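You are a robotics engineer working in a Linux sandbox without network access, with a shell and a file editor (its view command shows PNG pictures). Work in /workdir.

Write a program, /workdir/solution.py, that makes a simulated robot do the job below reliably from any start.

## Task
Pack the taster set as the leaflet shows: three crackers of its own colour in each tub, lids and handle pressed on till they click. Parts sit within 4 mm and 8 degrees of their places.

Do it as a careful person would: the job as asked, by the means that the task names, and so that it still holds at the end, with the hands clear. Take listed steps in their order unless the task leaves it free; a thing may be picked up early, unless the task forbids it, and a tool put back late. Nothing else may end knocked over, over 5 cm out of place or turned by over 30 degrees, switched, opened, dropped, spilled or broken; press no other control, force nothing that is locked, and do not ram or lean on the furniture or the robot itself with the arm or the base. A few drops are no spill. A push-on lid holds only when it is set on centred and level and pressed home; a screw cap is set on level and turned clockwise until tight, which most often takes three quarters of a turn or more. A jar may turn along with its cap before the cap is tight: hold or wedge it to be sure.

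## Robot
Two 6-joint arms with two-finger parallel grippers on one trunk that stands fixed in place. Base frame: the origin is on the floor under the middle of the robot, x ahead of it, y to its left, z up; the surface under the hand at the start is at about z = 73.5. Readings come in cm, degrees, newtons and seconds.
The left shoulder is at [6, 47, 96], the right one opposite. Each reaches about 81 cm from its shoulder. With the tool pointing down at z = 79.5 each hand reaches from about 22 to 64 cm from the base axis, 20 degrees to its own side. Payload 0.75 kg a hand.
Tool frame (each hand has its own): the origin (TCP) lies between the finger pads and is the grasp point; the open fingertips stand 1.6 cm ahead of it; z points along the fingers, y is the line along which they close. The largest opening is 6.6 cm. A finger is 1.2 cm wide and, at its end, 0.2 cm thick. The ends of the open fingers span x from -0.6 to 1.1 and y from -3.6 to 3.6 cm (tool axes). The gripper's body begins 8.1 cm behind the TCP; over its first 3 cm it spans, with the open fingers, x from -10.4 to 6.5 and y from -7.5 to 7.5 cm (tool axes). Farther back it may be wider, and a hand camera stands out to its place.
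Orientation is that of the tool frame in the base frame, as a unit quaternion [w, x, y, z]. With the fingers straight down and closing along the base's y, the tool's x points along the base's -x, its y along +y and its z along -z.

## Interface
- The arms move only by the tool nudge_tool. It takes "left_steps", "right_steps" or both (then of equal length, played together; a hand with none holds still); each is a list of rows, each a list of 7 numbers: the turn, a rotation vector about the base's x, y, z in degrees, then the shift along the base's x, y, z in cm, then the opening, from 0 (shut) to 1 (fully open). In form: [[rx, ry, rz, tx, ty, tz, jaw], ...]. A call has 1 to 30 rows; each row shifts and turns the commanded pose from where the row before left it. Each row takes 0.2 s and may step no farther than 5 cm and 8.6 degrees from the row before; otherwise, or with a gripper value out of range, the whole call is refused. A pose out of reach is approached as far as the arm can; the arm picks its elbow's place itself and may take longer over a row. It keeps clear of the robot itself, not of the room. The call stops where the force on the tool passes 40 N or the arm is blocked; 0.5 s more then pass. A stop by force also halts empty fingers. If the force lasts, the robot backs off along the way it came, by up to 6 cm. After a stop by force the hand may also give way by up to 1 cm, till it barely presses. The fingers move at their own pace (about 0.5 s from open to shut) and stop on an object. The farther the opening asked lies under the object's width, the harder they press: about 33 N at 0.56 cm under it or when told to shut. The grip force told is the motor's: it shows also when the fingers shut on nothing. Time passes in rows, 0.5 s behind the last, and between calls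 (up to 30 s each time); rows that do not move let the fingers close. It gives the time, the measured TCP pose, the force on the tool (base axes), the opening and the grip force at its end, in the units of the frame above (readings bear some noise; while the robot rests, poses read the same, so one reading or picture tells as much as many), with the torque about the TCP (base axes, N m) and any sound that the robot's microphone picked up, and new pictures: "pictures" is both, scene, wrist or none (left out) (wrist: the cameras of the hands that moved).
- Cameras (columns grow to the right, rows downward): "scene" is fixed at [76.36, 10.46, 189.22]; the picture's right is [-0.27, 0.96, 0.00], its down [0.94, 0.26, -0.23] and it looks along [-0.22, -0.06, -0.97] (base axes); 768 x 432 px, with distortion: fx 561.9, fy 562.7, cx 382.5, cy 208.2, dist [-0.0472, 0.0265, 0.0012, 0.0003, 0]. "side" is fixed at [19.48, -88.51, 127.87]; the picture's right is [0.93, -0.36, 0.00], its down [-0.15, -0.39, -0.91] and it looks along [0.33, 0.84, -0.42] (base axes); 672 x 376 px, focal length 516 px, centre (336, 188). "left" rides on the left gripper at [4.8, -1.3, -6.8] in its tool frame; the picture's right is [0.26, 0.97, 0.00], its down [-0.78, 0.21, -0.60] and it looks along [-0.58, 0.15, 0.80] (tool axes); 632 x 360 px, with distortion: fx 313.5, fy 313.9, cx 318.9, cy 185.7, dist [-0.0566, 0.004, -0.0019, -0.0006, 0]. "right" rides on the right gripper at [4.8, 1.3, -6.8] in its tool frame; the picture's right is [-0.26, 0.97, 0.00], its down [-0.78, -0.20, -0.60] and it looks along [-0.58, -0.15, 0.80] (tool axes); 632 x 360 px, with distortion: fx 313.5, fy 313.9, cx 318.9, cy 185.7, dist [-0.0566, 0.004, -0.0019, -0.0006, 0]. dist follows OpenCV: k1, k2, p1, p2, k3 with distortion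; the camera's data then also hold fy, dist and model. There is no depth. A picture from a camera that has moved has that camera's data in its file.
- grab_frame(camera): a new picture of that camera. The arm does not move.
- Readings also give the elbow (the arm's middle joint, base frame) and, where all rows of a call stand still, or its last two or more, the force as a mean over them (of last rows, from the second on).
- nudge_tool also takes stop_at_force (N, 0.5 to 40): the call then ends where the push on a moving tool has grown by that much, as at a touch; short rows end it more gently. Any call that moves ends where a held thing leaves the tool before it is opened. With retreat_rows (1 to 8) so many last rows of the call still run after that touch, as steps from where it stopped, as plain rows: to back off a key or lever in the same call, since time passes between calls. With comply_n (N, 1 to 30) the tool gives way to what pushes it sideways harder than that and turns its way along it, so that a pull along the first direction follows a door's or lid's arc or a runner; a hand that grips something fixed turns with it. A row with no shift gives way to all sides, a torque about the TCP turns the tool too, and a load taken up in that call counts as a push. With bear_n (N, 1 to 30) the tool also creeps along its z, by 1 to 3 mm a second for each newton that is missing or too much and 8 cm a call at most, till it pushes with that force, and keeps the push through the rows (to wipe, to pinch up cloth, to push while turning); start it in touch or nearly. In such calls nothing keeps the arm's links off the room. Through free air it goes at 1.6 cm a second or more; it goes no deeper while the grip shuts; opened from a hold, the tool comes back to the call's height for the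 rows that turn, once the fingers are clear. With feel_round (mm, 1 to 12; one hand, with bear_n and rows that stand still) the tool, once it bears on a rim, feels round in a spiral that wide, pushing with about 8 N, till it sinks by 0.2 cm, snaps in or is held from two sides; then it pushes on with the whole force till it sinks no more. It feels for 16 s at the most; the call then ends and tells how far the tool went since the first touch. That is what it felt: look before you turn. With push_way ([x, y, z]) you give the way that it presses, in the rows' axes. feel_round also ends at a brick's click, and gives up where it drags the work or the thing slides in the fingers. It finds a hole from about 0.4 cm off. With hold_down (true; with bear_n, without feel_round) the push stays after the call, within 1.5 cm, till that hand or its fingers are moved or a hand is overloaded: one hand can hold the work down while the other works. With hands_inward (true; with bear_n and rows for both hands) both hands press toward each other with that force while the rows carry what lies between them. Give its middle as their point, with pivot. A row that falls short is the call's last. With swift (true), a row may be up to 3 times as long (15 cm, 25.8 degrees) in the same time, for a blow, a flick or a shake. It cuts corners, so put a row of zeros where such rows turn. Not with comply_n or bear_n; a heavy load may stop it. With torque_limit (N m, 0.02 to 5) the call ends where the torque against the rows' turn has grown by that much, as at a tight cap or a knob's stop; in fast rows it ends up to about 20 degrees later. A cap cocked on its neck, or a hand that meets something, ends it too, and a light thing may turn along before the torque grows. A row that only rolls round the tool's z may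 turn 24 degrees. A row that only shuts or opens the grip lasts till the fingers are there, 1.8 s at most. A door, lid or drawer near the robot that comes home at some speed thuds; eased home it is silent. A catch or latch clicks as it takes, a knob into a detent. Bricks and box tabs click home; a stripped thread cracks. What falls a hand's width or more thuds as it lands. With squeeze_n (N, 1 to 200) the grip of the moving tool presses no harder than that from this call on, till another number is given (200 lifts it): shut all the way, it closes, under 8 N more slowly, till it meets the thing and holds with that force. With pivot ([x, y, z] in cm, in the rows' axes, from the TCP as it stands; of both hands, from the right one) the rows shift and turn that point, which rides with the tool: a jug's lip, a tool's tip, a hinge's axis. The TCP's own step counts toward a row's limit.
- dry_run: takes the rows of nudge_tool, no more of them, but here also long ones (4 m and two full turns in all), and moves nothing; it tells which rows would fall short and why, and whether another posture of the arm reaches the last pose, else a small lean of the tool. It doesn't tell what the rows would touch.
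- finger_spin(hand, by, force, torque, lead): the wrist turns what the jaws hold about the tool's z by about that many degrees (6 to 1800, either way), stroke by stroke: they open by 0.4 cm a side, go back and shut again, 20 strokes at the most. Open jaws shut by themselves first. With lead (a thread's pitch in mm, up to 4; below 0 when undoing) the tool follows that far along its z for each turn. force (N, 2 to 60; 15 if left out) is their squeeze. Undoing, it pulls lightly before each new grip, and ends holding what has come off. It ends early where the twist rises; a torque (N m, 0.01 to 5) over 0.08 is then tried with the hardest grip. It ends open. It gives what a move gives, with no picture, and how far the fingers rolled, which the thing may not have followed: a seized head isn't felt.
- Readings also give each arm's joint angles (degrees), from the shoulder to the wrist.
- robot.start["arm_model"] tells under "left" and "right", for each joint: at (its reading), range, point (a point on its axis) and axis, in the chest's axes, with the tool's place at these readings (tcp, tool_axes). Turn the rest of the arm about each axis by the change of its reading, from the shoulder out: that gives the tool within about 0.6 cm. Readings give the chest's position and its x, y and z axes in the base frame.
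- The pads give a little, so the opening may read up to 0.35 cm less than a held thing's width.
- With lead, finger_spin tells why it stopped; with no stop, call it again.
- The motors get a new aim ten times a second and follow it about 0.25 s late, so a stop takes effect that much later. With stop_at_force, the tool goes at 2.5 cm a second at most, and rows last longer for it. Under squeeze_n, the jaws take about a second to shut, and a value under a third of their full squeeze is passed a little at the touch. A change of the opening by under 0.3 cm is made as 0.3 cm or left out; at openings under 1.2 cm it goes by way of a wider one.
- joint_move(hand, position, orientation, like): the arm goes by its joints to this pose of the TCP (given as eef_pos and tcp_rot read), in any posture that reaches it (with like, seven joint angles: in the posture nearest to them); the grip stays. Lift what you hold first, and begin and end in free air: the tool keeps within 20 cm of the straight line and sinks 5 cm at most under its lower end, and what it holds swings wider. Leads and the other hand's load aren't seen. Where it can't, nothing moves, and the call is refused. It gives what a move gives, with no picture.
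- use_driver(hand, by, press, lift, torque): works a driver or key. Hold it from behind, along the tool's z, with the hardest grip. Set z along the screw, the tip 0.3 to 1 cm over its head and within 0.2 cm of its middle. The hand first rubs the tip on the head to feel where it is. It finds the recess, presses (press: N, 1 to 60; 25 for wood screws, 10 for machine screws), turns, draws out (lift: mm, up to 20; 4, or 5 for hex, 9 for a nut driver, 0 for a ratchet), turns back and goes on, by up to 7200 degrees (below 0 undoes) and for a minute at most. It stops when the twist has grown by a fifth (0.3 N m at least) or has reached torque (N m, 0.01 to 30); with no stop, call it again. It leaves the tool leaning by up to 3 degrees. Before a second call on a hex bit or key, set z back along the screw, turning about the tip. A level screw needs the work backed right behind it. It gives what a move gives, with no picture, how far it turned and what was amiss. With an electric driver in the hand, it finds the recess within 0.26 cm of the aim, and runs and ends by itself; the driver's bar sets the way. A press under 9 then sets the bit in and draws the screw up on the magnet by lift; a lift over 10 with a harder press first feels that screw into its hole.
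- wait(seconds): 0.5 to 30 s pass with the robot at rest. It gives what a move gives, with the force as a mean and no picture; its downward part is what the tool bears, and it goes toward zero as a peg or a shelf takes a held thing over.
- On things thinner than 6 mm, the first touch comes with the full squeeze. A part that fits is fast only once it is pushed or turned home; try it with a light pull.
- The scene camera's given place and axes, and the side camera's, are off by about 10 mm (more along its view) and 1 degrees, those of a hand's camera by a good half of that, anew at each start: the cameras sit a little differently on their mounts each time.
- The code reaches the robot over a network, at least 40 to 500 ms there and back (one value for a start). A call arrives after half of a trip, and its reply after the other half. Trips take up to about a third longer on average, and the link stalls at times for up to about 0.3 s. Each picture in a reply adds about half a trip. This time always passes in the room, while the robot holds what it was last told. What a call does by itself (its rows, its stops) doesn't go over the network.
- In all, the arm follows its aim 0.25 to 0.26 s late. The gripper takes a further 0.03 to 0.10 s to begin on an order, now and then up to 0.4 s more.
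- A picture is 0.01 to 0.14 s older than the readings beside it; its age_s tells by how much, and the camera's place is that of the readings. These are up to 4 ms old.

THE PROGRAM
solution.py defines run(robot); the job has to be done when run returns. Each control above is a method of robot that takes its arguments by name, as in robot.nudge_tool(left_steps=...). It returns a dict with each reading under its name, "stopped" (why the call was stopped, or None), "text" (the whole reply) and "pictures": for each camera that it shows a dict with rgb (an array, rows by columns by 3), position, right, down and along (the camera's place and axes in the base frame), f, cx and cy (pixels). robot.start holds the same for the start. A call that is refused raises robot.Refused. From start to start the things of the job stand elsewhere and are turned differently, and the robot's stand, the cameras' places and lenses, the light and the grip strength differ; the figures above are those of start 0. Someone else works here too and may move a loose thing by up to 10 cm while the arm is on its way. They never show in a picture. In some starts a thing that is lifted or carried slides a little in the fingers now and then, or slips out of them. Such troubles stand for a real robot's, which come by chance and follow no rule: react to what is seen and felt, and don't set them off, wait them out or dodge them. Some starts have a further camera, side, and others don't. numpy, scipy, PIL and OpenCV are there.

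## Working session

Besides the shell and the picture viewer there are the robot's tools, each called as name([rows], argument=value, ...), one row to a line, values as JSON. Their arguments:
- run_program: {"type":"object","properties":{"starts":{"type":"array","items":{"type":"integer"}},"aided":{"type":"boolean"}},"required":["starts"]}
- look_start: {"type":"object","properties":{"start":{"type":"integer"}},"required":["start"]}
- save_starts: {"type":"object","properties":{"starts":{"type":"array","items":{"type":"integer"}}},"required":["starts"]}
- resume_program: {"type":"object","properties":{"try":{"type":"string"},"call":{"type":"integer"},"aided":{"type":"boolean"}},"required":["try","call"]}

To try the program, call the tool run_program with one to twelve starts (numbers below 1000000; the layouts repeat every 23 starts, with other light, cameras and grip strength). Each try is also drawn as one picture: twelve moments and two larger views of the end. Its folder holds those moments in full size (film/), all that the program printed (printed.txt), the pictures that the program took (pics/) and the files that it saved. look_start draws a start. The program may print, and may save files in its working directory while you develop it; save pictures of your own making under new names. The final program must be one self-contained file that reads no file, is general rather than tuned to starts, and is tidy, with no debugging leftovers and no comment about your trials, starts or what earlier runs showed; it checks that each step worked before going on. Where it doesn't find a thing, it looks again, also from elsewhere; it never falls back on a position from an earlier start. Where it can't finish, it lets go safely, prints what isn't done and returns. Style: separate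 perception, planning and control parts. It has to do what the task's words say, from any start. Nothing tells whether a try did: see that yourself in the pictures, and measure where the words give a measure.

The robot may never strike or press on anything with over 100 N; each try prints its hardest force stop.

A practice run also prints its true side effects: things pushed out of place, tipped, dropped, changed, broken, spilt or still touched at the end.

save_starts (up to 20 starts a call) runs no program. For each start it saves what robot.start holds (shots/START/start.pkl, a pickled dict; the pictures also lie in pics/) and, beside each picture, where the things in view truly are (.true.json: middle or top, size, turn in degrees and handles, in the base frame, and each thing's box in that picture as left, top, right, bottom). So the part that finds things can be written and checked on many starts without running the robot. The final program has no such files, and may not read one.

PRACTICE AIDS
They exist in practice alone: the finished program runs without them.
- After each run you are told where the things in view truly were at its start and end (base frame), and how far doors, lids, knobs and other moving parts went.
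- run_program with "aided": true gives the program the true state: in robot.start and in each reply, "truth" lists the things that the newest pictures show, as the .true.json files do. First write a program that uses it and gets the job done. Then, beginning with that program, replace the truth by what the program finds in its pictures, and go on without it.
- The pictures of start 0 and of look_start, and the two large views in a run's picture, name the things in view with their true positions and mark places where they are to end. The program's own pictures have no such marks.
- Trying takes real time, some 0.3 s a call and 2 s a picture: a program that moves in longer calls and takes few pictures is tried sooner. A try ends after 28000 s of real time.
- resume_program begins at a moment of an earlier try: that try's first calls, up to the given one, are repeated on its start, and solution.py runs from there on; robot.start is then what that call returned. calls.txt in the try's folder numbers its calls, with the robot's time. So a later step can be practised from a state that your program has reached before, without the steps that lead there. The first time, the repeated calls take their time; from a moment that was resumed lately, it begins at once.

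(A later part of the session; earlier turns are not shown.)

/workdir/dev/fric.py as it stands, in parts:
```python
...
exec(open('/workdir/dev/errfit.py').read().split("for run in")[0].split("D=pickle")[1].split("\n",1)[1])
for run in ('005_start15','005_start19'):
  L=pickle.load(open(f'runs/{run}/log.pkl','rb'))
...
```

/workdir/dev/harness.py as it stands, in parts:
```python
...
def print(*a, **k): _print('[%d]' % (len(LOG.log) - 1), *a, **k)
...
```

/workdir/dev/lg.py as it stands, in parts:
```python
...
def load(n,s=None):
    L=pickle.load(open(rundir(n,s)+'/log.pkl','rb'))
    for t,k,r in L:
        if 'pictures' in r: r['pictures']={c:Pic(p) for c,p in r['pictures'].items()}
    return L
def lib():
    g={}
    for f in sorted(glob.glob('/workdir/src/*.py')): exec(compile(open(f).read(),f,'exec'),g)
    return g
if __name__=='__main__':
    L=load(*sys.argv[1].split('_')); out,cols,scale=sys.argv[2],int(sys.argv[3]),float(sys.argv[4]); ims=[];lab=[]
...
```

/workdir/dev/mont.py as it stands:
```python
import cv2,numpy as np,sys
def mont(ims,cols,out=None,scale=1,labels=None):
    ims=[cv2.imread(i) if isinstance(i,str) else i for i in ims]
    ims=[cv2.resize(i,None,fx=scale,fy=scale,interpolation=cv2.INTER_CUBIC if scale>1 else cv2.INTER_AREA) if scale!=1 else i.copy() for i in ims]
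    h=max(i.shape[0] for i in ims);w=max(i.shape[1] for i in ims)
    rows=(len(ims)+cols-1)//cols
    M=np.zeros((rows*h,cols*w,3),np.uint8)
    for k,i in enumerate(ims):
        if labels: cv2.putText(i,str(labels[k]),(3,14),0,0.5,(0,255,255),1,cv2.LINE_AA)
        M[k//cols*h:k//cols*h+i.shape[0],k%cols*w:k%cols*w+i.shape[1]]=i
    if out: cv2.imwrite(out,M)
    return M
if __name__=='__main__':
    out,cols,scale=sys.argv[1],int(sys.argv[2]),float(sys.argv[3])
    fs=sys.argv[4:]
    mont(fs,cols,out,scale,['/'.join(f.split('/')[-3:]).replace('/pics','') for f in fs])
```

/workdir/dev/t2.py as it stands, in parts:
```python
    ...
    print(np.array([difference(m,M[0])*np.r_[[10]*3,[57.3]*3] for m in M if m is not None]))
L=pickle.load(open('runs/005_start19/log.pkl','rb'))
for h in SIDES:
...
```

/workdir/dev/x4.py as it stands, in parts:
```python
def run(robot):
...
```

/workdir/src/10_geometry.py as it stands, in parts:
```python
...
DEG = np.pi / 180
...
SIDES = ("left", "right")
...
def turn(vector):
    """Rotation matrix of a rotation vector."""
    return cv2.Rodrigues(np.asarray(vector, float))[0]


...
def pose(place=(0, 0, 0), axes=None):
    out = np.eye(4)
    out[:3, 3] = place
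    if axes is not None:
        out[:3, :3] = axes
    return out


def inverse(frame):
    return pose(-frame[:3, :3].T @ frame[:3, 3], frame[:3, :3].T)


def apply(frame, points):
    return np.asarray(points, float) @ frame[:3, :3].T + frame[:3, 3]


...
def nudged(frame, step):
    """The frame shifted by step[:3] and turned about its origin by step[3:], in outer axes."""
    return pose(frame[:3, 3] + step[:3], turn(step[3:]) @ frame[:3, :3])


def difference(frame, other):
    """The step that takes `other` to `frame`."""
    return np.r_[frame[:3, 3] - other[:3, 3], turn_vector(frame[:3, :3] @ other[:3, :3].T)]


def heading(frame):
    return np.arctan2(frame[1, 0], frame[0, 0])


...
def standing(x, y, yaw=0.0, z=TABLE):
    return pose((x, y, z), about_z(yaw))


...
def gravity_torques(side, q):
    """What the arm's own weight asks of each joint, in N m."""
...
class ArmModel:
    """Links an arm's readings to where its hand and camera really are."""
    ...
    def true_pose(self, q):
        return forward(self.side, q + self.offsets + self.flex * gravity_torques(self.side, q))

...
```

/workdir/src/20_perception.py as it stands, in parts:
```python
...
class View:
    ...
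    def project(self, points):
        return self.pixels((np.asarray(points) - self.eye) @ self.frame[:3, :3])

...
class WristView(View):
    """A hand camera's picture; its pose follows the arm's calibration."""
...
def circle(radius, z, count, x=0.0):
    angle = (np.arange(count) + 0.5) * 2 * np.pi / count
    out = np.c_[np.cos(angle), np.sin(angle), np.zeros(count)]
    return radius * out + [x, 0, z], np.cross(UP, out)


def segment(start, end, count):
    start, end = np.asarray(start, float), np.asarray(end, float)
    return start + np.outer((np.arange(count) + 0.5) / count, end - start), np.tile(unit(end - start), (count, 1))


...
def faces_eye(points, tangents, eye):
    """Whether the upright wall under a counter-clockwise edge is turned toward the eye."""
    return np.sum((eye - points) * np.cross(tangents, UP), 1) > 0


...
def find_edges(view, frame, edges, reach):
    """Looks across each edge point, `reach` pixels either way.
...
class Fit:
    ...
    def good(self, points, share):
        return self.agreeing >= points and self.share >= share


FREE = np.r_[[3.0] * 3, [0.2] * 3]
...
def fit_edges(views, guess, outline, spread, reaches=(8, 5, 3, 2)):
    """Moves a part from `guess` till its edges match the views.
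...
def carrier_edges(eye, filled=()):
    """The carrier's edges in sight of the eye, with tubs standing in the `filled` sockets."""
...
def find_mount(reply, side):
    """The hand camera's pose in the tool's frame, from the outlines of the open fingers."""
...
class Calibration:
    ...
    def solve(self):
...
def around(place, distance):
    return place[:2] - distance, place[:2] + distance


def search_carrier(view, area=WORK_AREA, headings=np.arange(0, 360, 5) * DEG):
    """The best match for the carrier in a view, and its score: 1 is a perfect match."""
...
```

run_program(starts=[15], aided=true)

```text
start 15: the program ran to its end; ended at 84 s after 41 calls; force stops 0; side effects: none; picture: runs/011_start15/film.png
truly, at the start (base frame, cm): pink tub carrier middle [45.3, 3.0, 74.7], turned 178.0 degrees; green taster tub middle [42.6, -25.7, 77.1], turned 43.0 degrees; green wheel cracker middle [44.6, 33.2, 74.7], turned -163.0 degrees; green wheel cracker middle [43.8, 20.2, 74.7], turned 109.0 degrees; green wheel cracker middle [56.7, 32.6, 74.7], turned -119.0 degrees; orange taster tub middle [50.4, -37.4, 77.1], turned -163.0 degrees; orange wheel cracker middle [39.2, 23.0, 74.7], turned -127.0 degrees; orange wheel cracker middle [52.1, 35.2, 74.7], turned 56.0 degrees; orange wheel cracker middle [51.4, 22.7, 74.7], turned 39.0 degrees; red taster tub middle [54.5, -26.7, 77.1], turned 42.0 degrees; red wheel cracker middle [47.0, 37.7, 74.7], turned 53.0 degrees; red wheel cracker middle [46.7, 25.6, 74.7], turned -45.0 degrees; red wheel cracker middle [53.8, 27.5, 74.7], turned 142.0 degrees; green taster lid middle [69.8, -39.4, 74.1], turned 50.0 degrees; orange taster lid middle [68.8, -17.4, 74.1], turned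 1.0 degrees; red taster lid middle [45.6, -9.9, 74.1], turned -35.0 degrees
truly, at the end (base frame, cm): pink tub carrier middle [45.3, 3.0, 74.7], turned 178.0 degrees; green taster tub middle [42.6, -25.7, 77.1], turned 43.0 degrees; green wheel cracker middle [44.6, 33.2, 74.7], turned -163.0 degrees; green wheel cracker middle [43.8, 20.2, 74.7], turned 109.0 degrees; green wheel cracker middle [56.7, 32.6, 74.7], turned -119.0 degrees; orange taster tub middle [50.4, -37.4, 77.1], turned -163.0 degrees; orange wheel cracker middle [39.2, 23.0, 74.7], turned -127.0 degrees; orange wheel cracker middle [52.1, 35.2, 74.7], turned 56.0 degrees; orange wheel cracker middle [51.4, 22.7, 74.7], turned 39.0 degrees; red taster tub middle [54.5, -26.7, 77.1], turned 42.0 degrees; red wheel cracker middle [47.0, 37.7, 74.7], turned 53.0 degrees; red wheel cracker middle [46.7, 25.6, 74.7], turned -45.0 degrees; red wheel cracker middle [53.8, 27.5, 74.7], turned 142.0 degrees; green taster lid middle [69.8, -39.4, 74.1], turned 50.0 degrees; orange taster lid middle [68.8, -17.4, 74.1], turned 1.0 degrees; red taster lid middle [45.6, -9.9, 74.1], turned -35.0 degrees
ft 0.81 417 0.93 diff [ 0.1  -0.41 -0.34 -0.54  0.47 -0.46]
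[6] left 0.65 322 0.91 diff [ 0.25  0.38 -0.29  1.21  0.37  0.6 ]
[7] left 0.82 394 0.9 diff [ 0.08  0.04 -0.1   0.41  0.17  0.08]
[8] left 0.56 323 0.89 diff [-0.34 -0.01  0.17  0.93  0.41 -0.25]
[8] res [[-1.   0.1  0.4  3.9  2.4 -0.8]
 [-0.5  0.6  1.3  1.7  1.8 -1.2]
 [ 2.  -0.4  1.2  3.3  2.1 -0.3]
 [ 1.7  1.  -1.2  0.8  1.2 -0.3]
 [-2.5 -1.5 -0.1  3.7  3.3 -0.5]] 
 off [-0.51  1.03 -0.74  3.95  0.68 -0.34] flex [ 0.   -0.02  0.04  0.17  0.25 -0.  ] car [45.85  3.74] 179.38326584301612
[10] right 0.8 377 0.94 diff [-1.61 -1.11 -0.11 -0.5   2.02  0.08]
[11] right 0.82 329 0.91 diff [ 0.48 -0.04 -0.09  0.06 -0.55 -0.57]
[12] right 0.76 399 0.94 diff [-0.17  0.02 -0.15 -0.35  0.63  0.35]
[13] right 0.78 326 0.98 diff [-0.1   0.   -0.1  -0.16  0.08  0.25]
[14] right 0.67 359 0.93 diff [ 0.08  0.02  0.25 -0.47  0.   -0.05]
[14] res [[-1.1  0.   0.3  4.   2.3 -0.7]
 [-0.4  0.6  1.2  1.8  1.8 -1.1]
 [ 1.8 -0.4  1.3  3.3  1.9 -0.3]
 [ 2.   1.  -1.2  0.8  1.2 -0.2]
 [-2.7 -1.4 -0.   4.   3.1 -0.4]
 [ 0.1 -0.7  0.  -2.2  1.1  0.1]
 [ 0.6 -0.5 -0.4 -1.3  1.3 -0.8]
 [ 0.   0.6  2.  -0.9  1.1  0.6]
 [-2.1  0.8 -0.7 -0.4 -0.7  1.1]
 [ 1.1 -0.   0.4 -2.3  0.7 -0.1]] 
 off [ 0.81  1.88 -0.86 -2.16 -0.27  2.14] flex [ 0.   -0.07 -0.04 -0.62 -0.1  -0.  ] car [45.53  3.44] 178.84987350998526
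[16] tub [ 34.44 -28.35  92.1 ] [ 0.22 -0.28  0.1 ]
[17] tub [ 36.66 -28.    85.  ] [0.16 0.15 0.23]
[18] tub [ 37.   -24.95  82.81] [-0.2  -0.3  -0.09]
[19] tub [ 40.25 -28.03  85.9 ] [-0.27 -0.23 -0.12]
[20] tub [ 41.25 -25.73  84.47] [-0.21 -0.39 -0.08]
[21] tub [ 36.59 -26.12  77.43] [0.89 0.33 1.52]
[23] lid [ 40.45 -12.4   87.45] [-0.19  0.09  0.03]
[24] lid [ 43.71 -15.24  83.03] [-0.17  0.    0.15]
[25] lid [ 44.51 -12.48  80.04] [-0.31 -0.26  0.25]
[26] lid [ 45.22 -12.81  77.71] [-0.36  0.02  0.07]
[28] handle [48.92 -7.51 95.04] [-0.28 -0.04 -0.08]
[29] handle [44.75  4.09 93.25] [-0.41  0.28 -0.24]
[30] handle [49.5  -0.64 88.85] [-0.05 -0.06 -1.89]
[31] handle [55.61 -7.98 91.62] [-0.1  -0.18 -0.12]
[33] handle [48.38 12.16 95.64] [-0.4   0.14 -0.24]
[34] handle [45.02  0.43 93.87] [-0.38  0.15 -0.25]
[35] handle [49.36  5.41 89.47] [-0.34  0.26 -1.86]
[36] handle [54.94 13.04 92.22] [-0.35  0.24 -0.55]
[37] cracker [37.37 27.6  93.53] [-0.18 -0.1  -0.62]
[38] cracker [43.28 26.05 83.21] [-0.63  0.43 -0.19]
[39] cracker [45.03 24.81 79.64] [-0.41  0.54  0.06]
[40] cracker [45.   27.14 78.38] [-0.41  0.09 -0.51]
```

```bash
cd /workdir; head -42 runs/011_start15/printed.txt
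```

```text
[3] carrier [44.8  3.2] 180.0 0.862676203250885
[4] left 0.76 396 0.92 diff [-0.71  0.17 -0.17 -1.29  3.24  0.88]
[5] left 0.81 417 0.93 diff [ 0.1  -0.41 -0.34 -0.54  0.47 -0.46]
[6] left 0.65 322 0.91 diff [ 0.25  0.38 -0.29  1.21  0.37  0.6 ]
[7] left 0.82 394 0.9 diff [ 0.08  0.04 -0.1   0.41  0.17  0.08]
[8] left 0.56 323 0.89 diff [-0.34 -0.01  0.17  0.93  0.41 -0.25]
[8] res [[-1.   0.1  0.4  3.9  2.4 -0.8]
 [-0.5  0.6  1.3  1.7  1.8 -1.2]
 [ 2.  -0.4  1.2  3.3  2.1 -0.3]
 [ 1.7  1.  -1.2  0.8  1.2 -0.3]
 [-2.5 -1.5 -0.1  3.7  3.3 -0.5]] 
 off [-0.51  1.03 -0.74  3.95  0.68 -0.34] flex [ 0.   -0.02  0.04  0.17  0.25 -0.  ] car [45.85  3.74] 179.38326584301612
[10] right 0.8 377 0.94 diff [-1.61 -1.11 -0.11 -0.5   2.02  0.08]
[11] right 0.82 329 0.91 diff [ 0.48 -0.04 -0.09  0.06 -0.55 -0.57]
[12] right 0.76 399 0.94 diff [-0.17  0.02 -0.15 -0.35  0.63  0.35]
[13] right 0.78 326 0.98 diff [-0.1   0.   -0.1  -0.16  0.08  0.25]
[14] right 0.67 359 0.93 diff [ 0.08  0.02  0.25 -0.47  0.   -0.05]
[14] res [[-1.1  0.   0.3  4.   2.3 -0.7]
 [-0.4  0.6  1.2  1.8  1.8 -1.1]
 [ 1.8 -0.4  1.3  3.3  1.9 -0.3]
 [ 2.   1.  -1.2  0.8  1.2 -0.2]
 [-2.7 -1.4 -0.   4.   3.1 -0.4]
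 [ 0.1 -0.7  0.  -2.2  1.1  0.1]
 [ 0.6 -0.5 -0.4 -1.3  1.3 -0.8]
 [ 0.   0.6  2.  -0.9  1.1  0.6]
 [-2.1  0.8 -0.7 -0.4 -0.7  1.1]
 [ 1.1 -0.   0.4 -2.3  0.7 -0.1]] 
 off [ 0.81  1.88 -0.86 -2.16 -0.27  2.14] flex [ 0.   -0.07 -0.04 -0.62 -0.1  -0.  ] car [45.53  3.44] 178.84987350998526
[16] tub [ 34.44 -28.35  92.1 ] [ 0.22 -0.28  0.1 ]
[17] tub [ 36.66 -28.    85.  ] [0.16 0.15 0.23]
[18] tub [ 37.   -24.95  82.81] [-0.2  -0.3  -0.09]
[19] tub [ 40.25 -28.03  85.9 ] [-0.27 -0.23 -0.12]
[20] tub [ 41.25 -25.73  84.47] [-0.21 -0.39 -0.08]
[21] tub [ 36.59 -26.12  77.43] [0.89 0.33 1.52]
[23] lid [ 40.45 -12.4   87.45] [-0.19  0.09  0.03]
[24] lid [ 43.71 -15.24  83.03] [-0.17  0.    0.15]
[25] lid [ 44.51 -12.48  80.04] [-0.31 -0.26  0.25]
[26] lid [ 45.22 -12.81  77.71] [-0.36  0.02  0.07]
[28] handle [48.92 -7.51 95.04] [-0.28 -0.04 -0.08]
[29] handle [44.75  4.09 93.25] [-0.41  0.28 -0.24]
[30] handle [49.5  -0.64 88.85] [-0.05 -0.06 -1.89]
[31] handle [55.61 -7.98 91.62] [-0.1  -0.18 -0.12]
```

```bash
cd /workdir; python dev/lg.py 11 v/a.png 3 0.9 16-21 23-26 28-31 33-36 38-40; python - <<'E'
import sys; sys.path.insert(0,'/workdir/dev')
from lg import *
L=load(11)
for i in(20,21,30,35): 
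    h='right' if i<32 else 'left'; r=L[i][2]; print(i,r[h+'_force'],r[h+'_joint angles'],r['text'].split('clock')[0])
E
```

```text
['16 right', '17 right', '18 right', '19 right', '20 right', '21 right', '23 right', '24 right', '25 right', '26 right', '28 right', '29 right', '30 right', '31 right', '33 left', '34 left', '35 left', '36 left', '38 left', '39 left', '40 left']
20 [-7.7, -4.7, 0.6] [30.0, 23.8, 0.0, 99.0, 2.2, 64.2, -1.7] 
21 [0.9, -0.1, 5.4] [51.2, 34.6, 0.0, 145.9, -138.5, 68.2, 175.1] 
30 [11.7, 15.8, -3.2] [52.3, 43.0, 0.0, 67.1, -28.8, 43.0, 49.8] 
35 [11.4, -11.7, -3.9] [49.8, 35.6, 0.0, 79.7, -30.8, 38.2, 57.0] 
```

View /workdir/v/a.png

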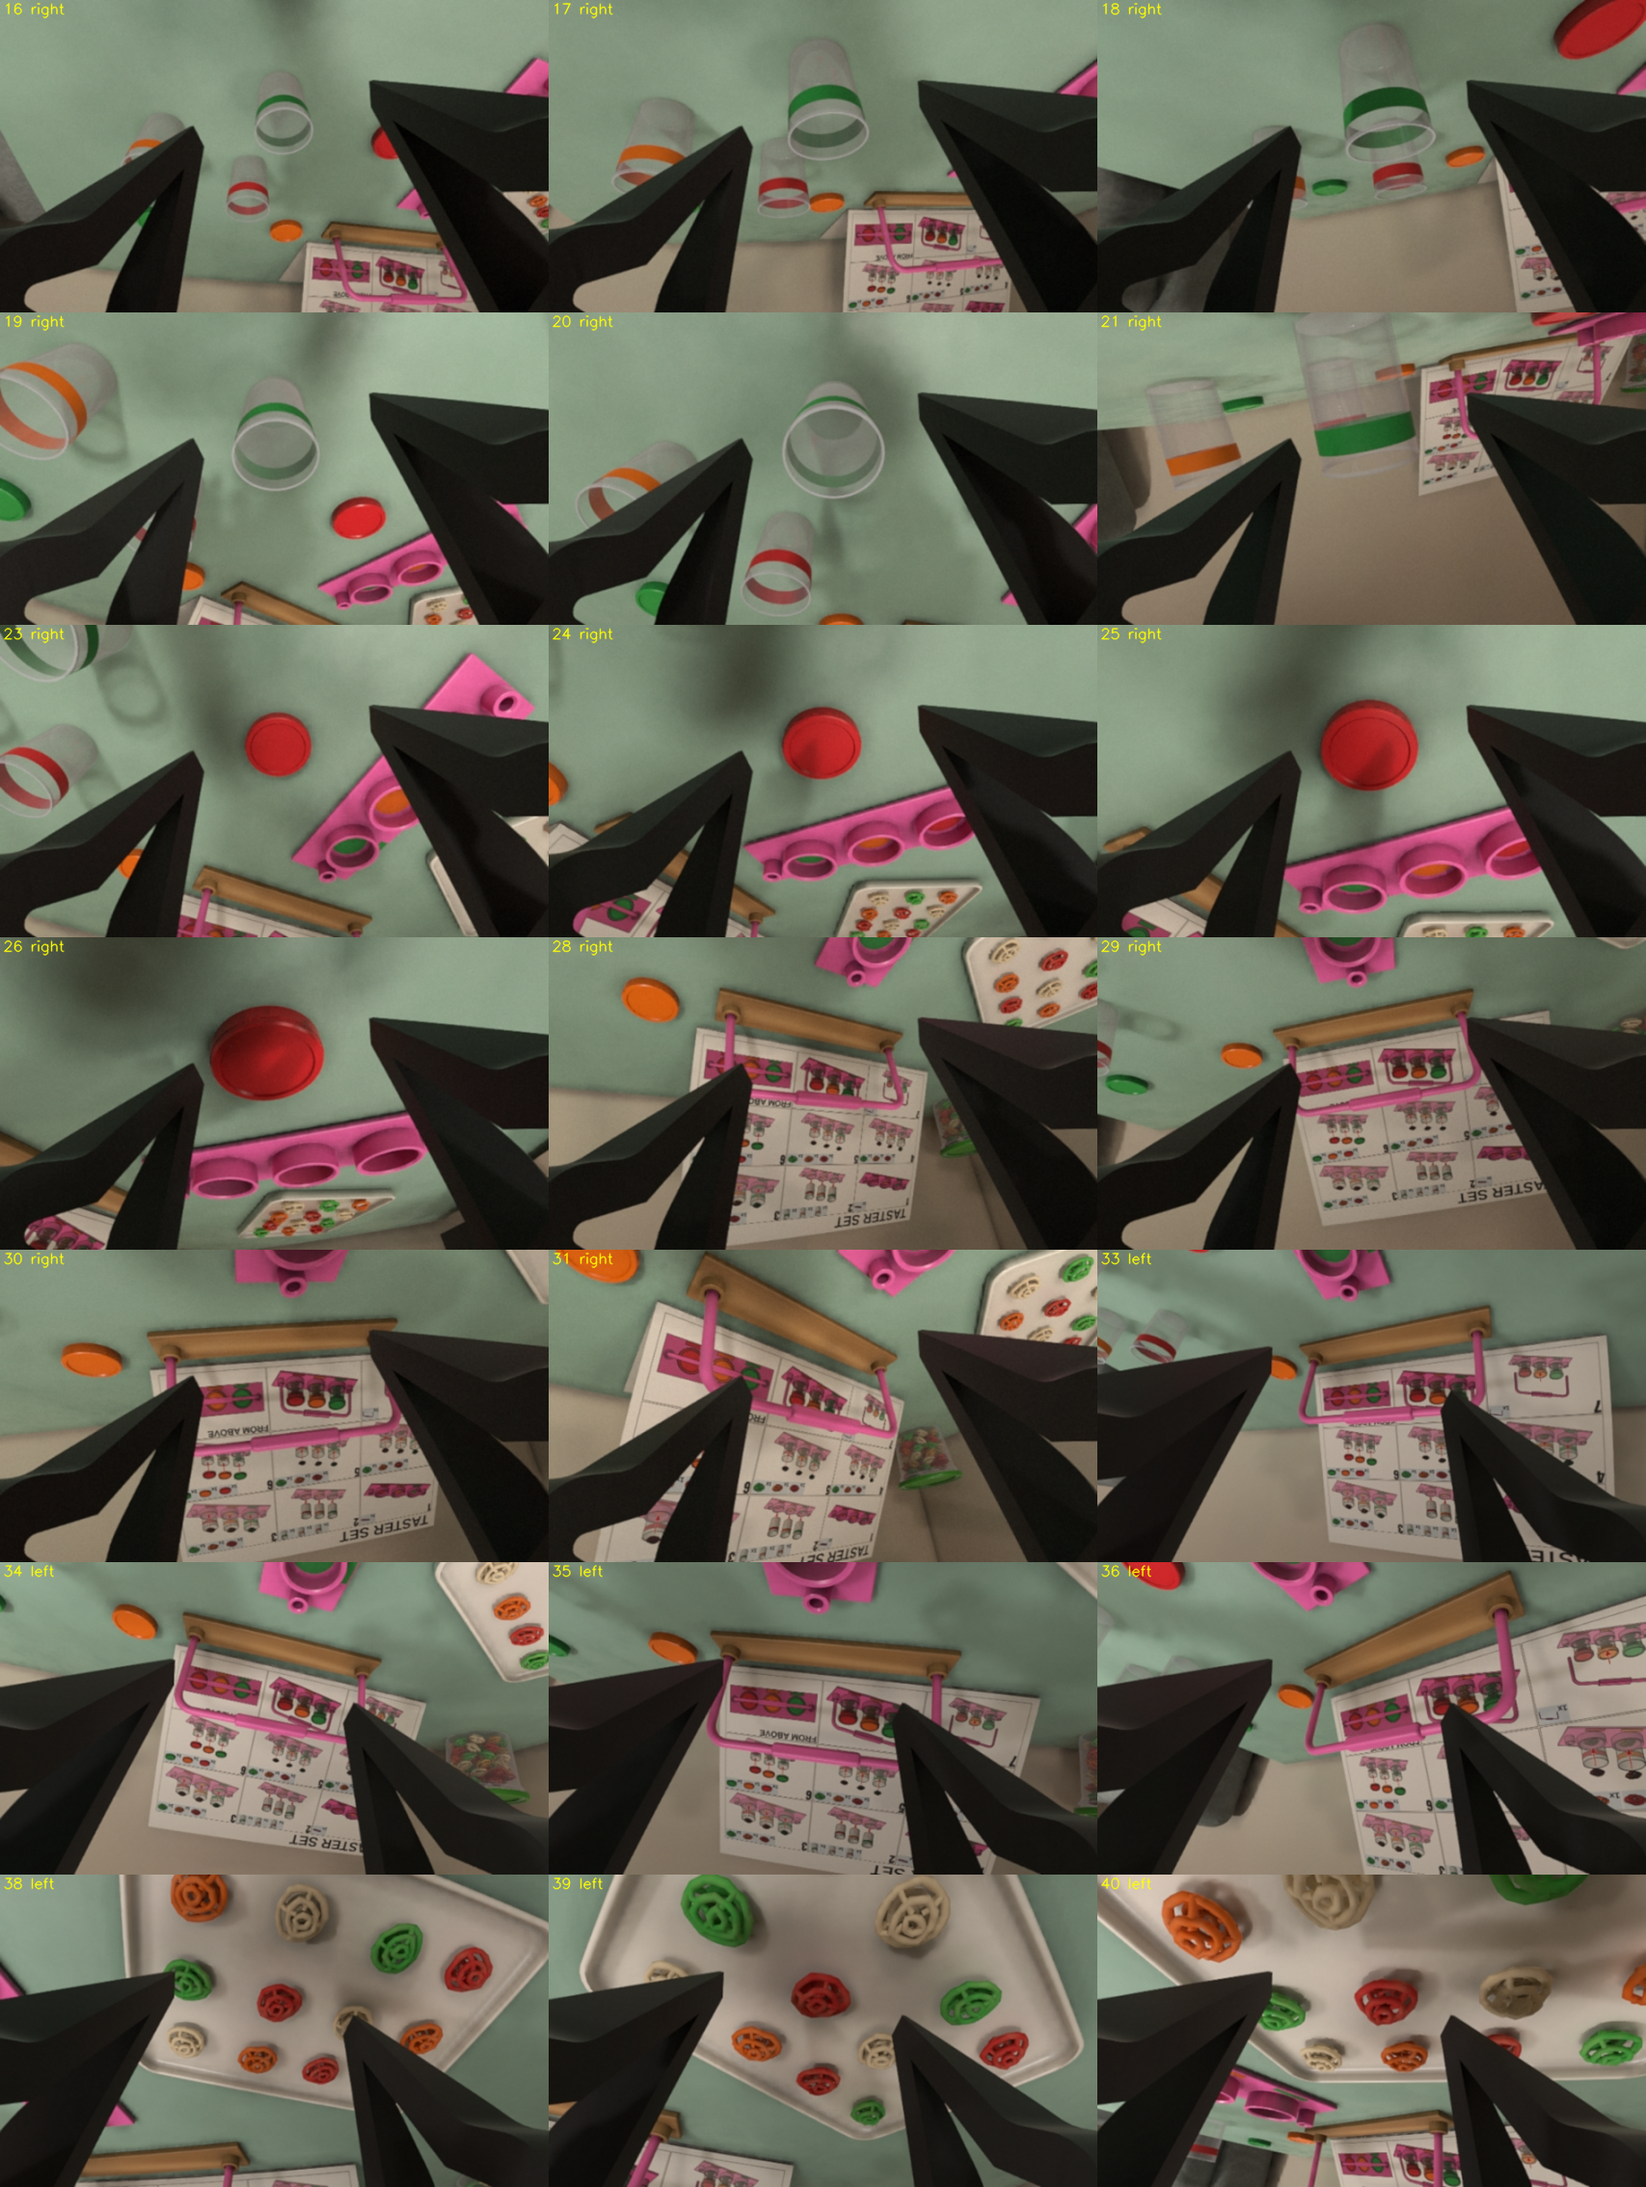

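```bash
cd /workdir; cat > dev/gba.py <<'E'
import sys,time,json; sys.path.insert(0,'/workdir/dev')
from lg import *; G=lib(); globals().update(G)
import pickle,os
names=['L','W','T','ro','ri','h','disc','bx','bo','bi','bh','px','py','pitch','zb']
g0=np.array([13.13,4.155,.33,2.887,2.417,2.01,2.,11.345,.89,.486,2.246,2.01,3.186,7.2,0])
def pts(g,eye):
    L,W,T,ro,ri,h,disc,bx,bo,bi,bh,px,py,pitch,zb=g
    C=[(-L,-W),(L,-W),(L,W),(-L,W)]; P=[]
    for k in range(4):
        p,t=segment(C[k]+(T,),C[(k+1)%4]+(T,),(50,16)[k%2]); p0,_=segment(*[(np.sign(c[0])*13.13,np.sign(c[1])*4.155,.33) for c in(C[k],C[(k+1)%4])],len(p))
        p[faces_eye(p0,t,eye),2]=zb
        pa=(k==0)&(np.abs((p0[:,0]+3.6)%7.2-3.6)<2.2)&(np.abs(p0[:,0])<10); P.append(p[~pa])
    for x in(-pitch,0,pitch):
        P+=[circle(ro,h,32,x)[0],segment((x-2,-py,T),(x+2,-py,T),10)[0]]+[segment((x+e,-3.2,T),(x+e,-4.1,T),4)[0] for e in(-px,px)]+[circle(ri,h,32,x)[0],circle(disc,T,40,x)[0]]
    for x in(-bx,bx): P+=[circle(bo,bh,12,x)[0],circle(bi,bh,10,x)[0]]
    return np.vstack(P)
def collect():
    D=[]
    for run in('005_start15','005_start19','011_start15'):
        L=load(*run.split('_start')); car=[t for t in L[0][2]['truth'] if 'carrier' in t['name']][0]; c=standing(*car['centre'][:2],car['yaw']*DEG)
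        for h in SIDES:
            m=ArmModel(h); m.mount=find_mount(L[0][2],h)
            for j,(t,k,r) in enumerate(L):
                if h in r.get('pictures',{}) and (t=='cal' or run[:3]=='011' and 3<j<15):
                    v=WristView(r,m); g,sc=search_carrier(v,around(c[:3,3],6),heading(c)+np.arange(-9,10,3)*DEG)
                    f=fit_edges([v],g,carrier_edges,FREE,(12,8,5,3,2,2))
                    if not f.good(200,.75): print('bad',run,j,f.agreeing,f.share); continue
                    eye=apply(inverse(f.frame),v.eye); M=[find_edges(v,f.frame,e,2) for e in carrier_edges(eye)]
                    P,U,N,W=[np.concatenate([a[i] for a in M]) for i in range(4)]
                    A=pts(g0,eye); idx=np.argmin(np.linalg.norm(P[:,None]-A[None],axis=2),1)
                    def res(x): return ((v.project(apply(nudged(f.frame,x[:6]),pts(g0+x[6:],eye)[idx]))-U)*N).sum(1)
                    x=np.zeros(21); r0=res(x); J=np.stack([(res(e*1e-4)-r0)/1e-4 for e in np.eye(21)],1); w=np.sqrt(W/(1+(r0/.5)**2))
                    D.append(dict(run=run,h=h,j=j,q=v.q,mount=m.mount,seen=inverse(v.frame)@f.frame,J=J*w[:,None],r=r0*w,c=c,F=r[h+'_force'],info=f.information,dist=np.linalg.norm(eye)))
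    pickle.dump(D,open('dev/gba.pkl','wb'))
if not os.path.exists('dev/gba.pkl'): collect()
D=pickle.load(open('dev/gba.pkl','rb')); print(len(D))
if __name__=='__main__':
  keys=sorted({(d['run'],d['h']) for d in D}); runs=sorted({d['run'] for d in D})
  for d in D:
    wob=np.r_[[.03]*3,[.08*DEG]*3]; J=np.c_[d['J'][:,:6],d['J'],d['r']]/.7
    J=np.vstack([J,np.c_[np.diag(1/wob),np.zeros((6,22))]]); d['R']=np.linalg.qr(J,mode='r')[6:27,6:]
  for name,sg,sm in(('fixed',1e-4,1e-4),('geom',.1,1e-4),('geom+mount',.1,1)):
    def f(x,show=False):
        g=x[:15]; mm=x[15:21]; fl=x[21:27]; pc=x[27:27+3*len(runs)].reshape(-1,3); A=x[27+3*len(runs):].reshape(-1,12); o=[];e=[]
        for d in D:
            a=A[keys.index((d['run'],d['h']))]; m=ArmModel(d['h']); m.offsets=a[:6]*DEG; m.flex=ArmModel.FLEX+(fl+a[6:])*DEG
            p=pc[runs.index(d['run'])]; c=nudged(d['c'],np.r_[p[:2],0,0,0,p[2]*DEG]); s=1 if d['h']=='left' else -1
            cor=pose(mm[:3]*[1,s,1],turn(mm[3:]*[s,1,s]*DEG))
            dd=difference(c,m.true_pose(d['q'])@cor@d['mount']@d['seen']); o.append(d['R']@np.r_[dd,g,1]); e.append(dd)
        if show: return np.array(o),np.array(e),A,pc
        sgs=np.full(15,sg); sgs[13]=1e-4
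        return np.r_[np.concatenate(o),g/sgs,mm/np.r_[.1,.03,.1,.2,.2,.2]/sm,fl/[1e-3,.3,.3,1,1,1e-3],(pc/[.03,.03,.3]).ravel(),(A/[2,2,2,3,3,3,1e-3,.04,.08,.3,.3,1e-3]).ravel()]
    x=least_squares(f,np.zeros(27+3*len(runs)+12*len(keys)),loss='soft_l1',f_scale=2,x_scale='jac',max_nfev=12).x; o,e,A,pc=f(x,1)
    print(name,'rms',o[:,:6].std(0),'mean',o[:,:6].mean(0),'rest',o[:,6:].std(),'e',np.median(abs(e),0)*np.r_[[10]*3,[57.3]*3]); print(dict(zip(names,(g0+x[:15]).round(3).tolist())),'mount',x[15:21],'flex',ArmModel.FLEX/DEG+x[21:27]); print(A,pc.ravel())
E
time python dev/gba.py
```

```text
bad 005_start15 42 187 0.7857142857142857
bad 005_start15 2 196 0.8909090909090909
bad 005_start15 5 173 0.8826530612244898
bad 005_start19 41 158 0.6370967741935484
bad 005_start19 2 195 0.8705357142857143
93
fixed rms [4.29 3.96 4.97 2.7  3.78 2.89] mean [ 0.78 -0.57 -1.85  0.6  -1.77 -0.02] rest 0.736945040422946 e [0.63 0.9  1.04 0.41 0.34 0.26]
{'L': 13.13, 'W': 4.155, 'T': 0.33, 'ro': 2.887, 'ri': 2.417, 'h': 2.01, 'disc': 2.0, 'bx': 11.345, 'bo': 0.89, 'bi': 0.486, 'bh': 2.246, 'px': 2.01, 'py': 3.186, 'pitch': 7.2, 'zb': -0.0} mount [ 0. -0.  0.  0. -0. -0.] flex [ 0.   -0.01  0.21  0.35 -0.32 -0.  ]
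[[-0.81  0.38 -0.32  3.37 -0.43  0.52 -0.    0.03 -0.08 -1.03  0.53  0.  ]
 [ 0.26  0.27 -0.21 -1.37 -0.76  1.44  0.    0.02 -0.05 -0.32 -0.86  0.  ]
 [-0.52  0.12 -0.11  1.09 -1.78 -0.23  0.    0.01 -0.03  0.51 -0.01  0.  ]
 [ 0.04  0.08 -0.09  0.17 -0.43 -1.59  0.    0.01 -0.03 -0.11 -0.61 -0.  ]
 [-1.01  0.21 -0.08  3.57 -0.33  0.1  -0.    0.01 -0.03 -0.87 -0.17 -0.  ]
 [ 0.77  0.29 -0.1  -2.01 -0.72  2.04  0.    0.03 -0.03 -0.16 -0.12 -0.  ]] [ 0.15  0.08  0.52  0.09 -0.03 -0.81 -0.01  0.01  0.71]
geom rms [4.3  5.12 4.53 2.46 4.03 2.97] mean [ 1.1  -1.16 -1.64  0.11 -1.58 -0.09] rest 0.7339937290379492 e [0.72 1.   1.22 0.43 0.34 0.25]
{'L': 13.166, 'W': 4.156, 'T': 0.335, 'ro': 2.883, 'ri': 2.415, 'h': 2.033, 'disc': 2.006, 'bx': 11.349, 'bo': 0.895, 'bi': 0.49, 'bh': 2.265, 'px': 2.006, 'py': 3.173, 'pitch': 7.2, 'zb': -0.007} mount [ 0. -0.  0.  0. -0. -0.] flex [-0.   -0.02  0.21  0.39 -0.24 -0.  ]
[[-0.78  0.37 -0.31  3.34 -0.42  0.56  0.    0.03 -0.08 -1.01  0.62  0.  ]
 [ 0.25  0.25 -0.19 -1.36 -0.74  1.34  0.    0.02 -0.05 -0.32 -0.81  0.  ]
 [-0.5   0.11 -0.11  1.05 -1.74 -0.19  0.    0.01 -0.03  0.59 -0.03  0.  ]
 [ 0.05  0.06 -0.09  0.18 -0.41 -1.61  0.    0.   -0.03 -0.07 -0.55 -0.  ]
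 [-1.12  0.18 -0.04  3.99 -0.25  0.12 -0.    0.01 -0.02  1.78 -0.32 -0.  ]
 [ 0.62  0.21 -0.13 -1.93 -0.71  1.94 -0.    0.02 -0.04 -0.38 -0.09 -0.  ]] [ 0.15  0.08  0.55  0.08 -0.02 -0.79  0.02 -0.    0.57]
geom+mount rms [6.32 4.68 5.4  2.57 3.72 2.95] mean [ 1.07 -0.3  -0.64 -0.24 -1.82  0.14] rest 0.6904812645624384 e [0.84 0.98 1.06 0.34 0.31 0.23]
{'L': 13.155, 'W': 4.153, 'T': 0.332, 'ro': 2.883, 'ri': 2.414, 'h': 2.022, 'disc': 2.005, 'bx': 11.345, 'bo': 0.894, 'bi': 0.49, 'bh': 2.257, 'px': 2.005, 'py': 3.173, 'pitch': 7.2, 'zb': -0.007} mount [ 0.08 -0.21  0.3   0.07 -0.35 -0.07] flex [-0.   -0.03  0.22  0.73 -0.16 -0.  ]
[[-0.41  0.21 -0.23  2.87 -0.27  1.1   0.    0.02 -0.06 -0.59  0.38  0.  ]
 [ 0.17  0.13 -0.15 -1.41 -0.58  1.15 -0.    0.01 -0.04 -0.02 -0.58  0.  ]
 [-0.31 -0.   -0.12  0.92 -1.37  0.03  0.   -0.   -0.03  0.64 -0.28  0.  ]
 [-0.02 -0.02 -0.08  0.15 -0.31 -1.54 -0.   -0.   -0.02  0.03 -0.25 -0.  ]
 [-0.91  0.14 -0.04  2.81 -0.28  0.2   0.    0.02 -0.01 -0.57 -1.02 -0.  ]
 [ 0.07  0.11 -0.15 -1.53 -0.52  1.24 -0.    0.01 -0.04 -0.02 -0.04 -0.  ]] [ 0.08  0.08  0.67  0.02 -0.   -0.8   0.05  0.01  0.6 ]
real	1m22.303s
user	1m23.471s
sys	0m0.604s
```

```bash
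cd /workdir; python - <<'E'
s=open('dev/gba.py').read()
s=s.replace("if __name__=='__main__':","""def irls(f,x,n0,it=3):
    for _ in range(it):
        r=f(x); J=np.stack([(f(x+e*1e-5)-r)/1e-5 for e in np.eye(len(x))],1); d=np.zeros(len(x))
        for k in range(12):
            w=np.ones(len(r))
            if k or _: w[:n0]=1/np.sqrt(1+((r+J@d)[:n0]/2)**2)
            d=-np.linalg.solve((J.T*w)@J,(J.T*w)@r)
        x=x+d
    return x
if __name__=='__main__':""")
s=s.replace("x=least_squares(f,np.zeros(27+3*len(runs)+12*len(keys)),loss='soft_l1',f_scale=2,x_scale='jac',max_nfev=12).x","x=irls(f,np.zeros(27+3*len(runs)+12*len(keys)),21*len(D))")
s+="""
  for d,ee,oo in zip(D,e,o):
    if d['run']!='005_start19': print(d['run'][:3],d['h'][0],d['j'],ee*np.r_[[10]*3,[57.3]*3],(d['q']/DEG).round(),gravity_torques(d['h'],d['q'])[3:],round(d['dist']))
"""
open('dev/gba.py','w').write(s)
E
time python dev/gba.py
```

```text
93
fixed rms [1.94 1.84 1.6  3.59 2.1  1.54] mean [ 0.06  0.03 -0.31  1.47 -0.82  0.17] rest 0.7367779828798279 e [0.4  0.45 0.42 0.65 0.23 0.1 ]
{'L': 13.13, 'W': 4.155, 'T': 0.33, 'ro': 2.887, 'ri': 2.417, 'h': 2.01, 'disc': 2.0, 'bx': 11.345, 'bo': 0.89, 'bi': 0.486, 'bh': 2.246, 'px': 2.01, 'py': 3.186, 'pitch': 7.2, 'zb': -0.0} mount [ 0. -0.  0.  0. -0. -0.] flex [ 0.   -0.05  0.08  0.05 -0.06 -0.  ]
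[[-1.23  1.64 -1.17  3.97  0.47 -0.17  0.   -0.02  0.01 -0.19  0.18 -0.  ]
 [ 0.81  1.27 -0.52 -2.21 -0.26  2.56  0.    0.   -0.07  0.12  0.22 -0.  ]
 [-0.79  0.1   0.33  1.62 -2.49 -1.12  0.    0.02  0.13  0.18  0.18 -0.  ]
 [-0.01  0.74 -0.34  0.18 -0.17 -1.77  0.    0.    0.01  0.19 -0.32 -0.  ]
 [-1.33  1.48 -0.97  3.96  0.65 -0.25  0.   -0.   -0.05 -0.22  0.1  -0.  ]
 [ 0.84  0.98 -0.1  -2.2  -0.39  2.52  0.    0.   -0.04 -0.13 -0.4  -0.  ]] [ 0.11  0.06  0.4   0.16  0.   -0.66  0.02  0.02  0.48]
geom rms [1.76 1.96 1.44 1.86 1.88 1.4 ] mean [ 0.14 -0.13 -0.03  0.61 -0.14  0.15] rest 0.701045156544009 e [0.39 0.44 5.09 0.49 0.16 0.09]
{'L': 13.147, 'W': 4.146, 'T': 0.824, 'ro': 2.876, 'ri': 2.409, 'h': 2.52, 'disc': 2.003, 'bx': 11.342, 'bo': 0.891, 'bi': 0.488, 'bh': 2.758, 'px': 2.005, 'py': 3.161, 'pitch': 7.2, 'zb': 0.497} mount [ 0. -0.  0.  0. -0. -0.] flex [ 0.   -0.01  0.03 -0.05 -0.   -0.  ]
[[-1.25  0.79 -0.86  3.94  0.66 -0.25  0.   -0.02  0.02 -0.24  0.24 -0.  ]
 [ 0.83  0.38 -0.19 -2.2  -0.09  2.51  0.    0.   -0.05  0.11  0.1   0.  ]
 [-0.82 -0.67  0.7   1.61 -2.24 -1.14  0.    0.02  0.09  0.15  0.17  0.  ]
 [ 0.02 -0.12  0.    0.23  0.01 -1.71  0.    0.    0.01  0.17 -0.37  0.  ]
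 [-1.35  0.77 -0.74  3.99  0.83 -0.38  0.   -0.01 -0.04 -0.19  0.02 -0.  ]
 [ 0.83  0.17  0.02 -2.22 -0.09  2.46  0.    0.01 -0.05 -0.04 -0.19 -0.  ]] [ 0.06  0.05  0.47  0.12 -0.   -0.69  0.01  0.02  0.55]
geom+mount rms [1.66 1.78 1.19 1.53 1.61 1.4 ] mean [ 0.08  0.09 -0.02  0.34  0.27  0.13] rest 0.6746142474149841 e [0.33 0.35 0.86 0.3  0.11 0.11]
{'L': 13.146, 'W': 4.145, 'T': 0.411, 'ro': 2.878, 'ri': 2.41, 'h': 2.099, 'disc': 2.002, 'bx': 11.343, 'bo': 0.891, 'bi': 0.487, 'bh': 2.34, 'px': 2.004, 'py': 3.163, 'pitch': 7.2, 'zb': 0.077} mount [ 0.18 -0.01  0.3   0.14 -0.4  -0.02] flex [ 0.   -0.02 -0.    0.36  0.19 -0.  ]
[[-1.28  1.1  -0.84  3.89  0.69 -0.25  0.   -0.03  0.02 -0.19  0.07 -0.  ]
 [ 0.83  0.64 -0.11 -2.15 -0.12  2.51  0.   -0.   -0.04  0.06  0.02 -0.  ]
 [-0.79 -0.39  0.76  1.56 -2.2  -1.1   0.    0.01  0.09  0.17  0.13  0.  ]
 [-0.02  0.21 -0.02  0.27  0.01 -1.83  0.   -0.01  0.02  0.27 -0.35  0.  ]
 [-1.31  0.97 -0.82  4.    0.82 -0.22  0.    0.   -0.03 -0.24  0.08 -0.  ]
 [ 0.8   0.45  0.06 -2.18 -0.1   2.55  0.    0.02 -0.07 -0.09  0.04 -0.  ]] [-0.02  0.05  0.47  0.06  0.   -0.64  0.01  0.01  0.4 ]
005 l 25 [-0.32 -0.37 -1.34 -0.34 -0.24  0.07] [-37.  12. 115. -16.  34.  34.] [ 0.13  0.32 -0.  ] 30
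005 l 26 [ 0.3  -0.08 -0.62  0.33  0.1   0.05] [-54.  46.  52.   3.  81. -64.] [-0.14  0.07  0.  ] 24
005 l 27 [-0.4  -0.13 -0.24 -0.12  0.31 -0.02] [-45.  34.  79.   0.  60.  -5.] [-0.01  0.19 -0.  ] 23
005 l 28 [-0.87  0.51 -0.29 -0.34  0.26  0.01] [-63.  19. 115.  43.  27. -72.] [-0.22  0.15  0.  ] 27
005 l 29 [ 0.23  0.1  -0.99 -0.03  0.06 -0.06] [-36.  40.  52.  -3.  88.  59.] [ 0.14  0.06 -0.  ] 32
005 l 30 [ 0.12 -0.27 -0.31 -0.15  0.05  0.02] [-44.  41.  66.  -3.  68.  17.] [ 0.06  0.17 -0.  ] 22
005 l 31 [ 0.75  0.1  -1.43  0.35  0.05 -0.01] [-60.  38.  66.   3.  75. -61.] [-0.13  0.06  0.  ] 28
005 l 32 [-0.05  0.07 -0.77 -0.18  0.02 -0.21] [-32.  36.  75. -20.  63.  74.] [ 0.31  0.08 -0.  ] 26
005 l 33 [-0.88 -0.19 -0.45 -0.19  0.28 -0.17] [-73.  20. 112.  46.  41. -95.] [-0.34 -0.04 -0.  ] 31
005 l 34 [-0.41  0.23 -0.61 -0.15  0.18 -0.  ] [-50.  25.  92.   1.  51.  -8.] [-0.02  0.26 -0.  ] 26
005 l 35 [-0.49 -0.01 -0.59  0.71  0.21  0.08] [-65.  45.  66.  25.  64. -83.] [-0.37  0.05 -0.  ] 23
005 l 36 [ 0.55 -0.41 -0.77 -0.49 -0.1   0.01] [-53.  20. 103.   3.  43. -12.] [-0.04  0.3  -0.  ] 27
005 l 37 [ 0.11  0.31 -0.86 -0.33 -0.14  0.09] [-37.  23.  83.  -9.  71.  61.] [ 0.2   0.09 -0.  ] 32
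005 l 38 [ 0.44  0.1  -1.03 -0.36 -0.06  0.09] [-53.  19.  97.   2.  55. -13.] [-0.04  0.23 -0.  ] 30
005 l 39 [-0.06 -0.88 -1.45 -0.44  0.04 -0.16] [-48.  17. 113.  -4.  30.   7.] [ 0.03  0.37 -0.  ] 27
005 l 40 [ 0.03  0.14 -0.68  0.45  0.05  0.06] [-62.  36.  74.  11.  65. -65.] [-0.22  0.11  0.  ] 26
005 l 41 [-0.03 -0.2  -1.13 -0.39 -0.08  0.06] [-42.  23. 101. -12.  40.  30.] [ 0.12  0.3  -0.  ] 25
005 l 43 [-0.44 -0.86 -0.83 -0.45 -0.06  0.02] [-26.  27.  85. -19.  64.  73.] [ 0.3   0.06 -0.01] 32
005 l 44 [-0.22  0.45 -0.55  0.45  0.2   0.04] [-63.  40.  62.  14.  74. -73.] [-0.28  0.09 -0.  ] 28
005 l 45 [ 0.08 -0.56 -1.56 -0.49 -0.09 -0.07] [-44.  20. 104. -12.  39.  29.] [ 0.11  0.3  -0.  ] 26
005 l 46 [-0.81  0.22 -0.11 -0.06  0.33 -0.2 ] [-51.  31.  91.  10.  41. -29.] [-0.11  0.32 -0.  ] 21
005 r 3 [-0.21  0.27 -0.49  0.07 -0.03  0.13] [ 66.  38.  76. -18.  57.  65.] [0.26 0.15 0.  ] 26
005 r 4 [-1.07  0.08 -0.94 -0.09  0.15  0.21] [ 66.  42.  67. -20.  63.  69.] [ 0.32  0.13 -0.  ] 25
005 r 6 [ 0.24  0.57 -1.37  0.31 -0.07 -0.19] [ 53.  21. 101.   3.  39.  -5.] [-0.03  0.36  0.  ] 29
005 r 7 [-0.19 -0.8  -0.99 -0.11 -0.1   0.05] [60. 43. 58. -8. 71. 45.] [0.17 0.19 0.  ] 26
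005 r 8 [ 0.26  0.7  -1.22  0.28 -0.21 -0.15] [53. 31. 73.  0. 71.  2.] [-0.    0.18  0.  ] 30
005 r 9 [-0.59 -0.61 -0.54 -0.09 -0.05 -0.1 ] [ 46.  48.  37.   2.  95. -25.] [-0.07  0.1   0.  ] 31
005 r 10 [ 0.12 -0.02 -0.84  0.16  0.06  0.02] [ 71.  26.  98. -29.  42.  66.] [ 0.27  0.18 -0.  ] 30
005 r 11 [-0.34 -0.01 -0.51 -0.21  0.02  0.1 ] [ 68.  40.  67. -17.  66.  67.] [ 0.29  0.13 -0.  ] 28
005 r 12 [ 0.84  0.06 -0.85  0.22 -0.13 -0.18] [ 57.  19. 107. -11.  30.  22.] [0.08 0.4  0.  ] 29
005 r 13 [-0.27 -0.32 -0.58 -0.13 -0.06  0.12] [53. 45. 57. -1. 73. 17.] [0.04 0.17 0.  ] 23
005 r 14 [ 0.11  0.53 -1.24  0.12 -0.03  0.04] [ 34.  34.  83.  26.  55. -73.] [-0.33  0.09  0.  ] 28
005 r 15 [-0.31  0.43 -0.56  0.28 -0.22 -0.16] [ 46.  27.  82.   5.  61. -16.] [-0.08  0.24  0.  ] 30
005 r 16 [-0.03  0.48 -1.21  0.12 -0.37 -0.16] [ 40.  17. 114.  30.  25. -47.] [-0.15  0.31  0.  ] 31
005 r 17 [ 0.16  0.24 -1.13  0.14 -0.06 -0.02] [54. 47. 58.  1. 72.  1.] [-0.01  0.15  0.  ] 22
005 r 18 [-0.15  0.24 -1.29  0.37  0.11 -0.09] [ 67.  22. 110. -41.  31.  74.] [ 0.24  0.14 -0.  ] 29
005 r 19 [ 0.33  0.33 -0.86  0.05 -0.21  0.04] [ 36.  53.  42.  16.  82. -74.] [-0.31  0.07  0.  ] 27
005 r 20 [ 0.05  0.12 -1.09  0.24 -0.01 -0.01] [59. 24. 87. -3. 58. 18.] [0.06 0.25 0.  ] 32
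005 r 21 [ 0.12 -0.02 -1.12  0.36 -0.08 -0.23] [ 62.  22. 109. -32.  25.  53.] [0.16 0.3  0.  ] 28
005 r 22 [-0.35 -0.07 -0.16 -0.38 -0.05 -0.05] [ 64.  54.  45. -20.  76.  77.] [ 0.36  0.08 -0.  ] 22
005 r 23 [ 0.61 -0.14 -1.13  0.14 -0.   -0.14] [59. 28. 94. -9. 42. 26.] [0.1 0.3 0. ] 27
011 l 4 [ 0.35 -0.16 -1.28 -0.53 -0.11  0.09] [-53.  10. 101.   1.  55.  -5.] [-0.02  0.29 -0.  ] 34
011 l 5 [ 0.42 -0.45 -0.96 -0.08  0.08  0.12] [-64.  34.  60.   8.  88. -35.] [-0.18  0.05  0.02] 34
011 l 6 [-0.39 -0.23 -1.13 -0.33 -0.1  -0.01] [-26.  17.  97. -31.  63.  52.] [ 0.38  0.07 -0.03] 34
011 l 7 [-0.57  0.07 -0.08 -0.    0.26 -0.1 ] [-47.  31.  64. -14.  83. -32.] [ 0.13  0.13 -0.02] 33
011 l 8 [ 0.82 -0.64 -1.54 -0.61 -0.36  0.21] [-52.  -3. 132.  18.  24.   7.] [-0.04  0.42  0.03] 36
011 r 10 [ 0.15  0.41 -1.08  0.3  -0.18 -0.07] [55. 21. 87. -1. 59.  4.] [ 0.02  0.28 -0.  ] 33
011 r 11 [ 0.02  0.26 -0.54  0.32 -0.08  0.13] [ 39.  32.  66.  17.  82. -34.] [-0.28  0.09  0.03] 34
011 r 12 [ 0.27 -0.02 -1.67 -0.13 -0.14 -0.12] [ 72.  36.  65. -18.  78.  42.] [ 0.3   0.08 -0.03] 34
011 r 13 [ 0.13 -0.37 -0.86 -0.24 -0.16 -0.2 ] [ 57.  36.  58.  -9.  86. -27.] [ 0.07  0.11 -0.02] 33
011 r 14 [-0.37 -0.07 -0.92  0.28 -0.04  0.04] [ 59.   6. 124.   1.  17.  37.] [0.05 0.5  0.04] 36
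real	0m15.418s
user	0m16.600s
sys	0m0.079s
```

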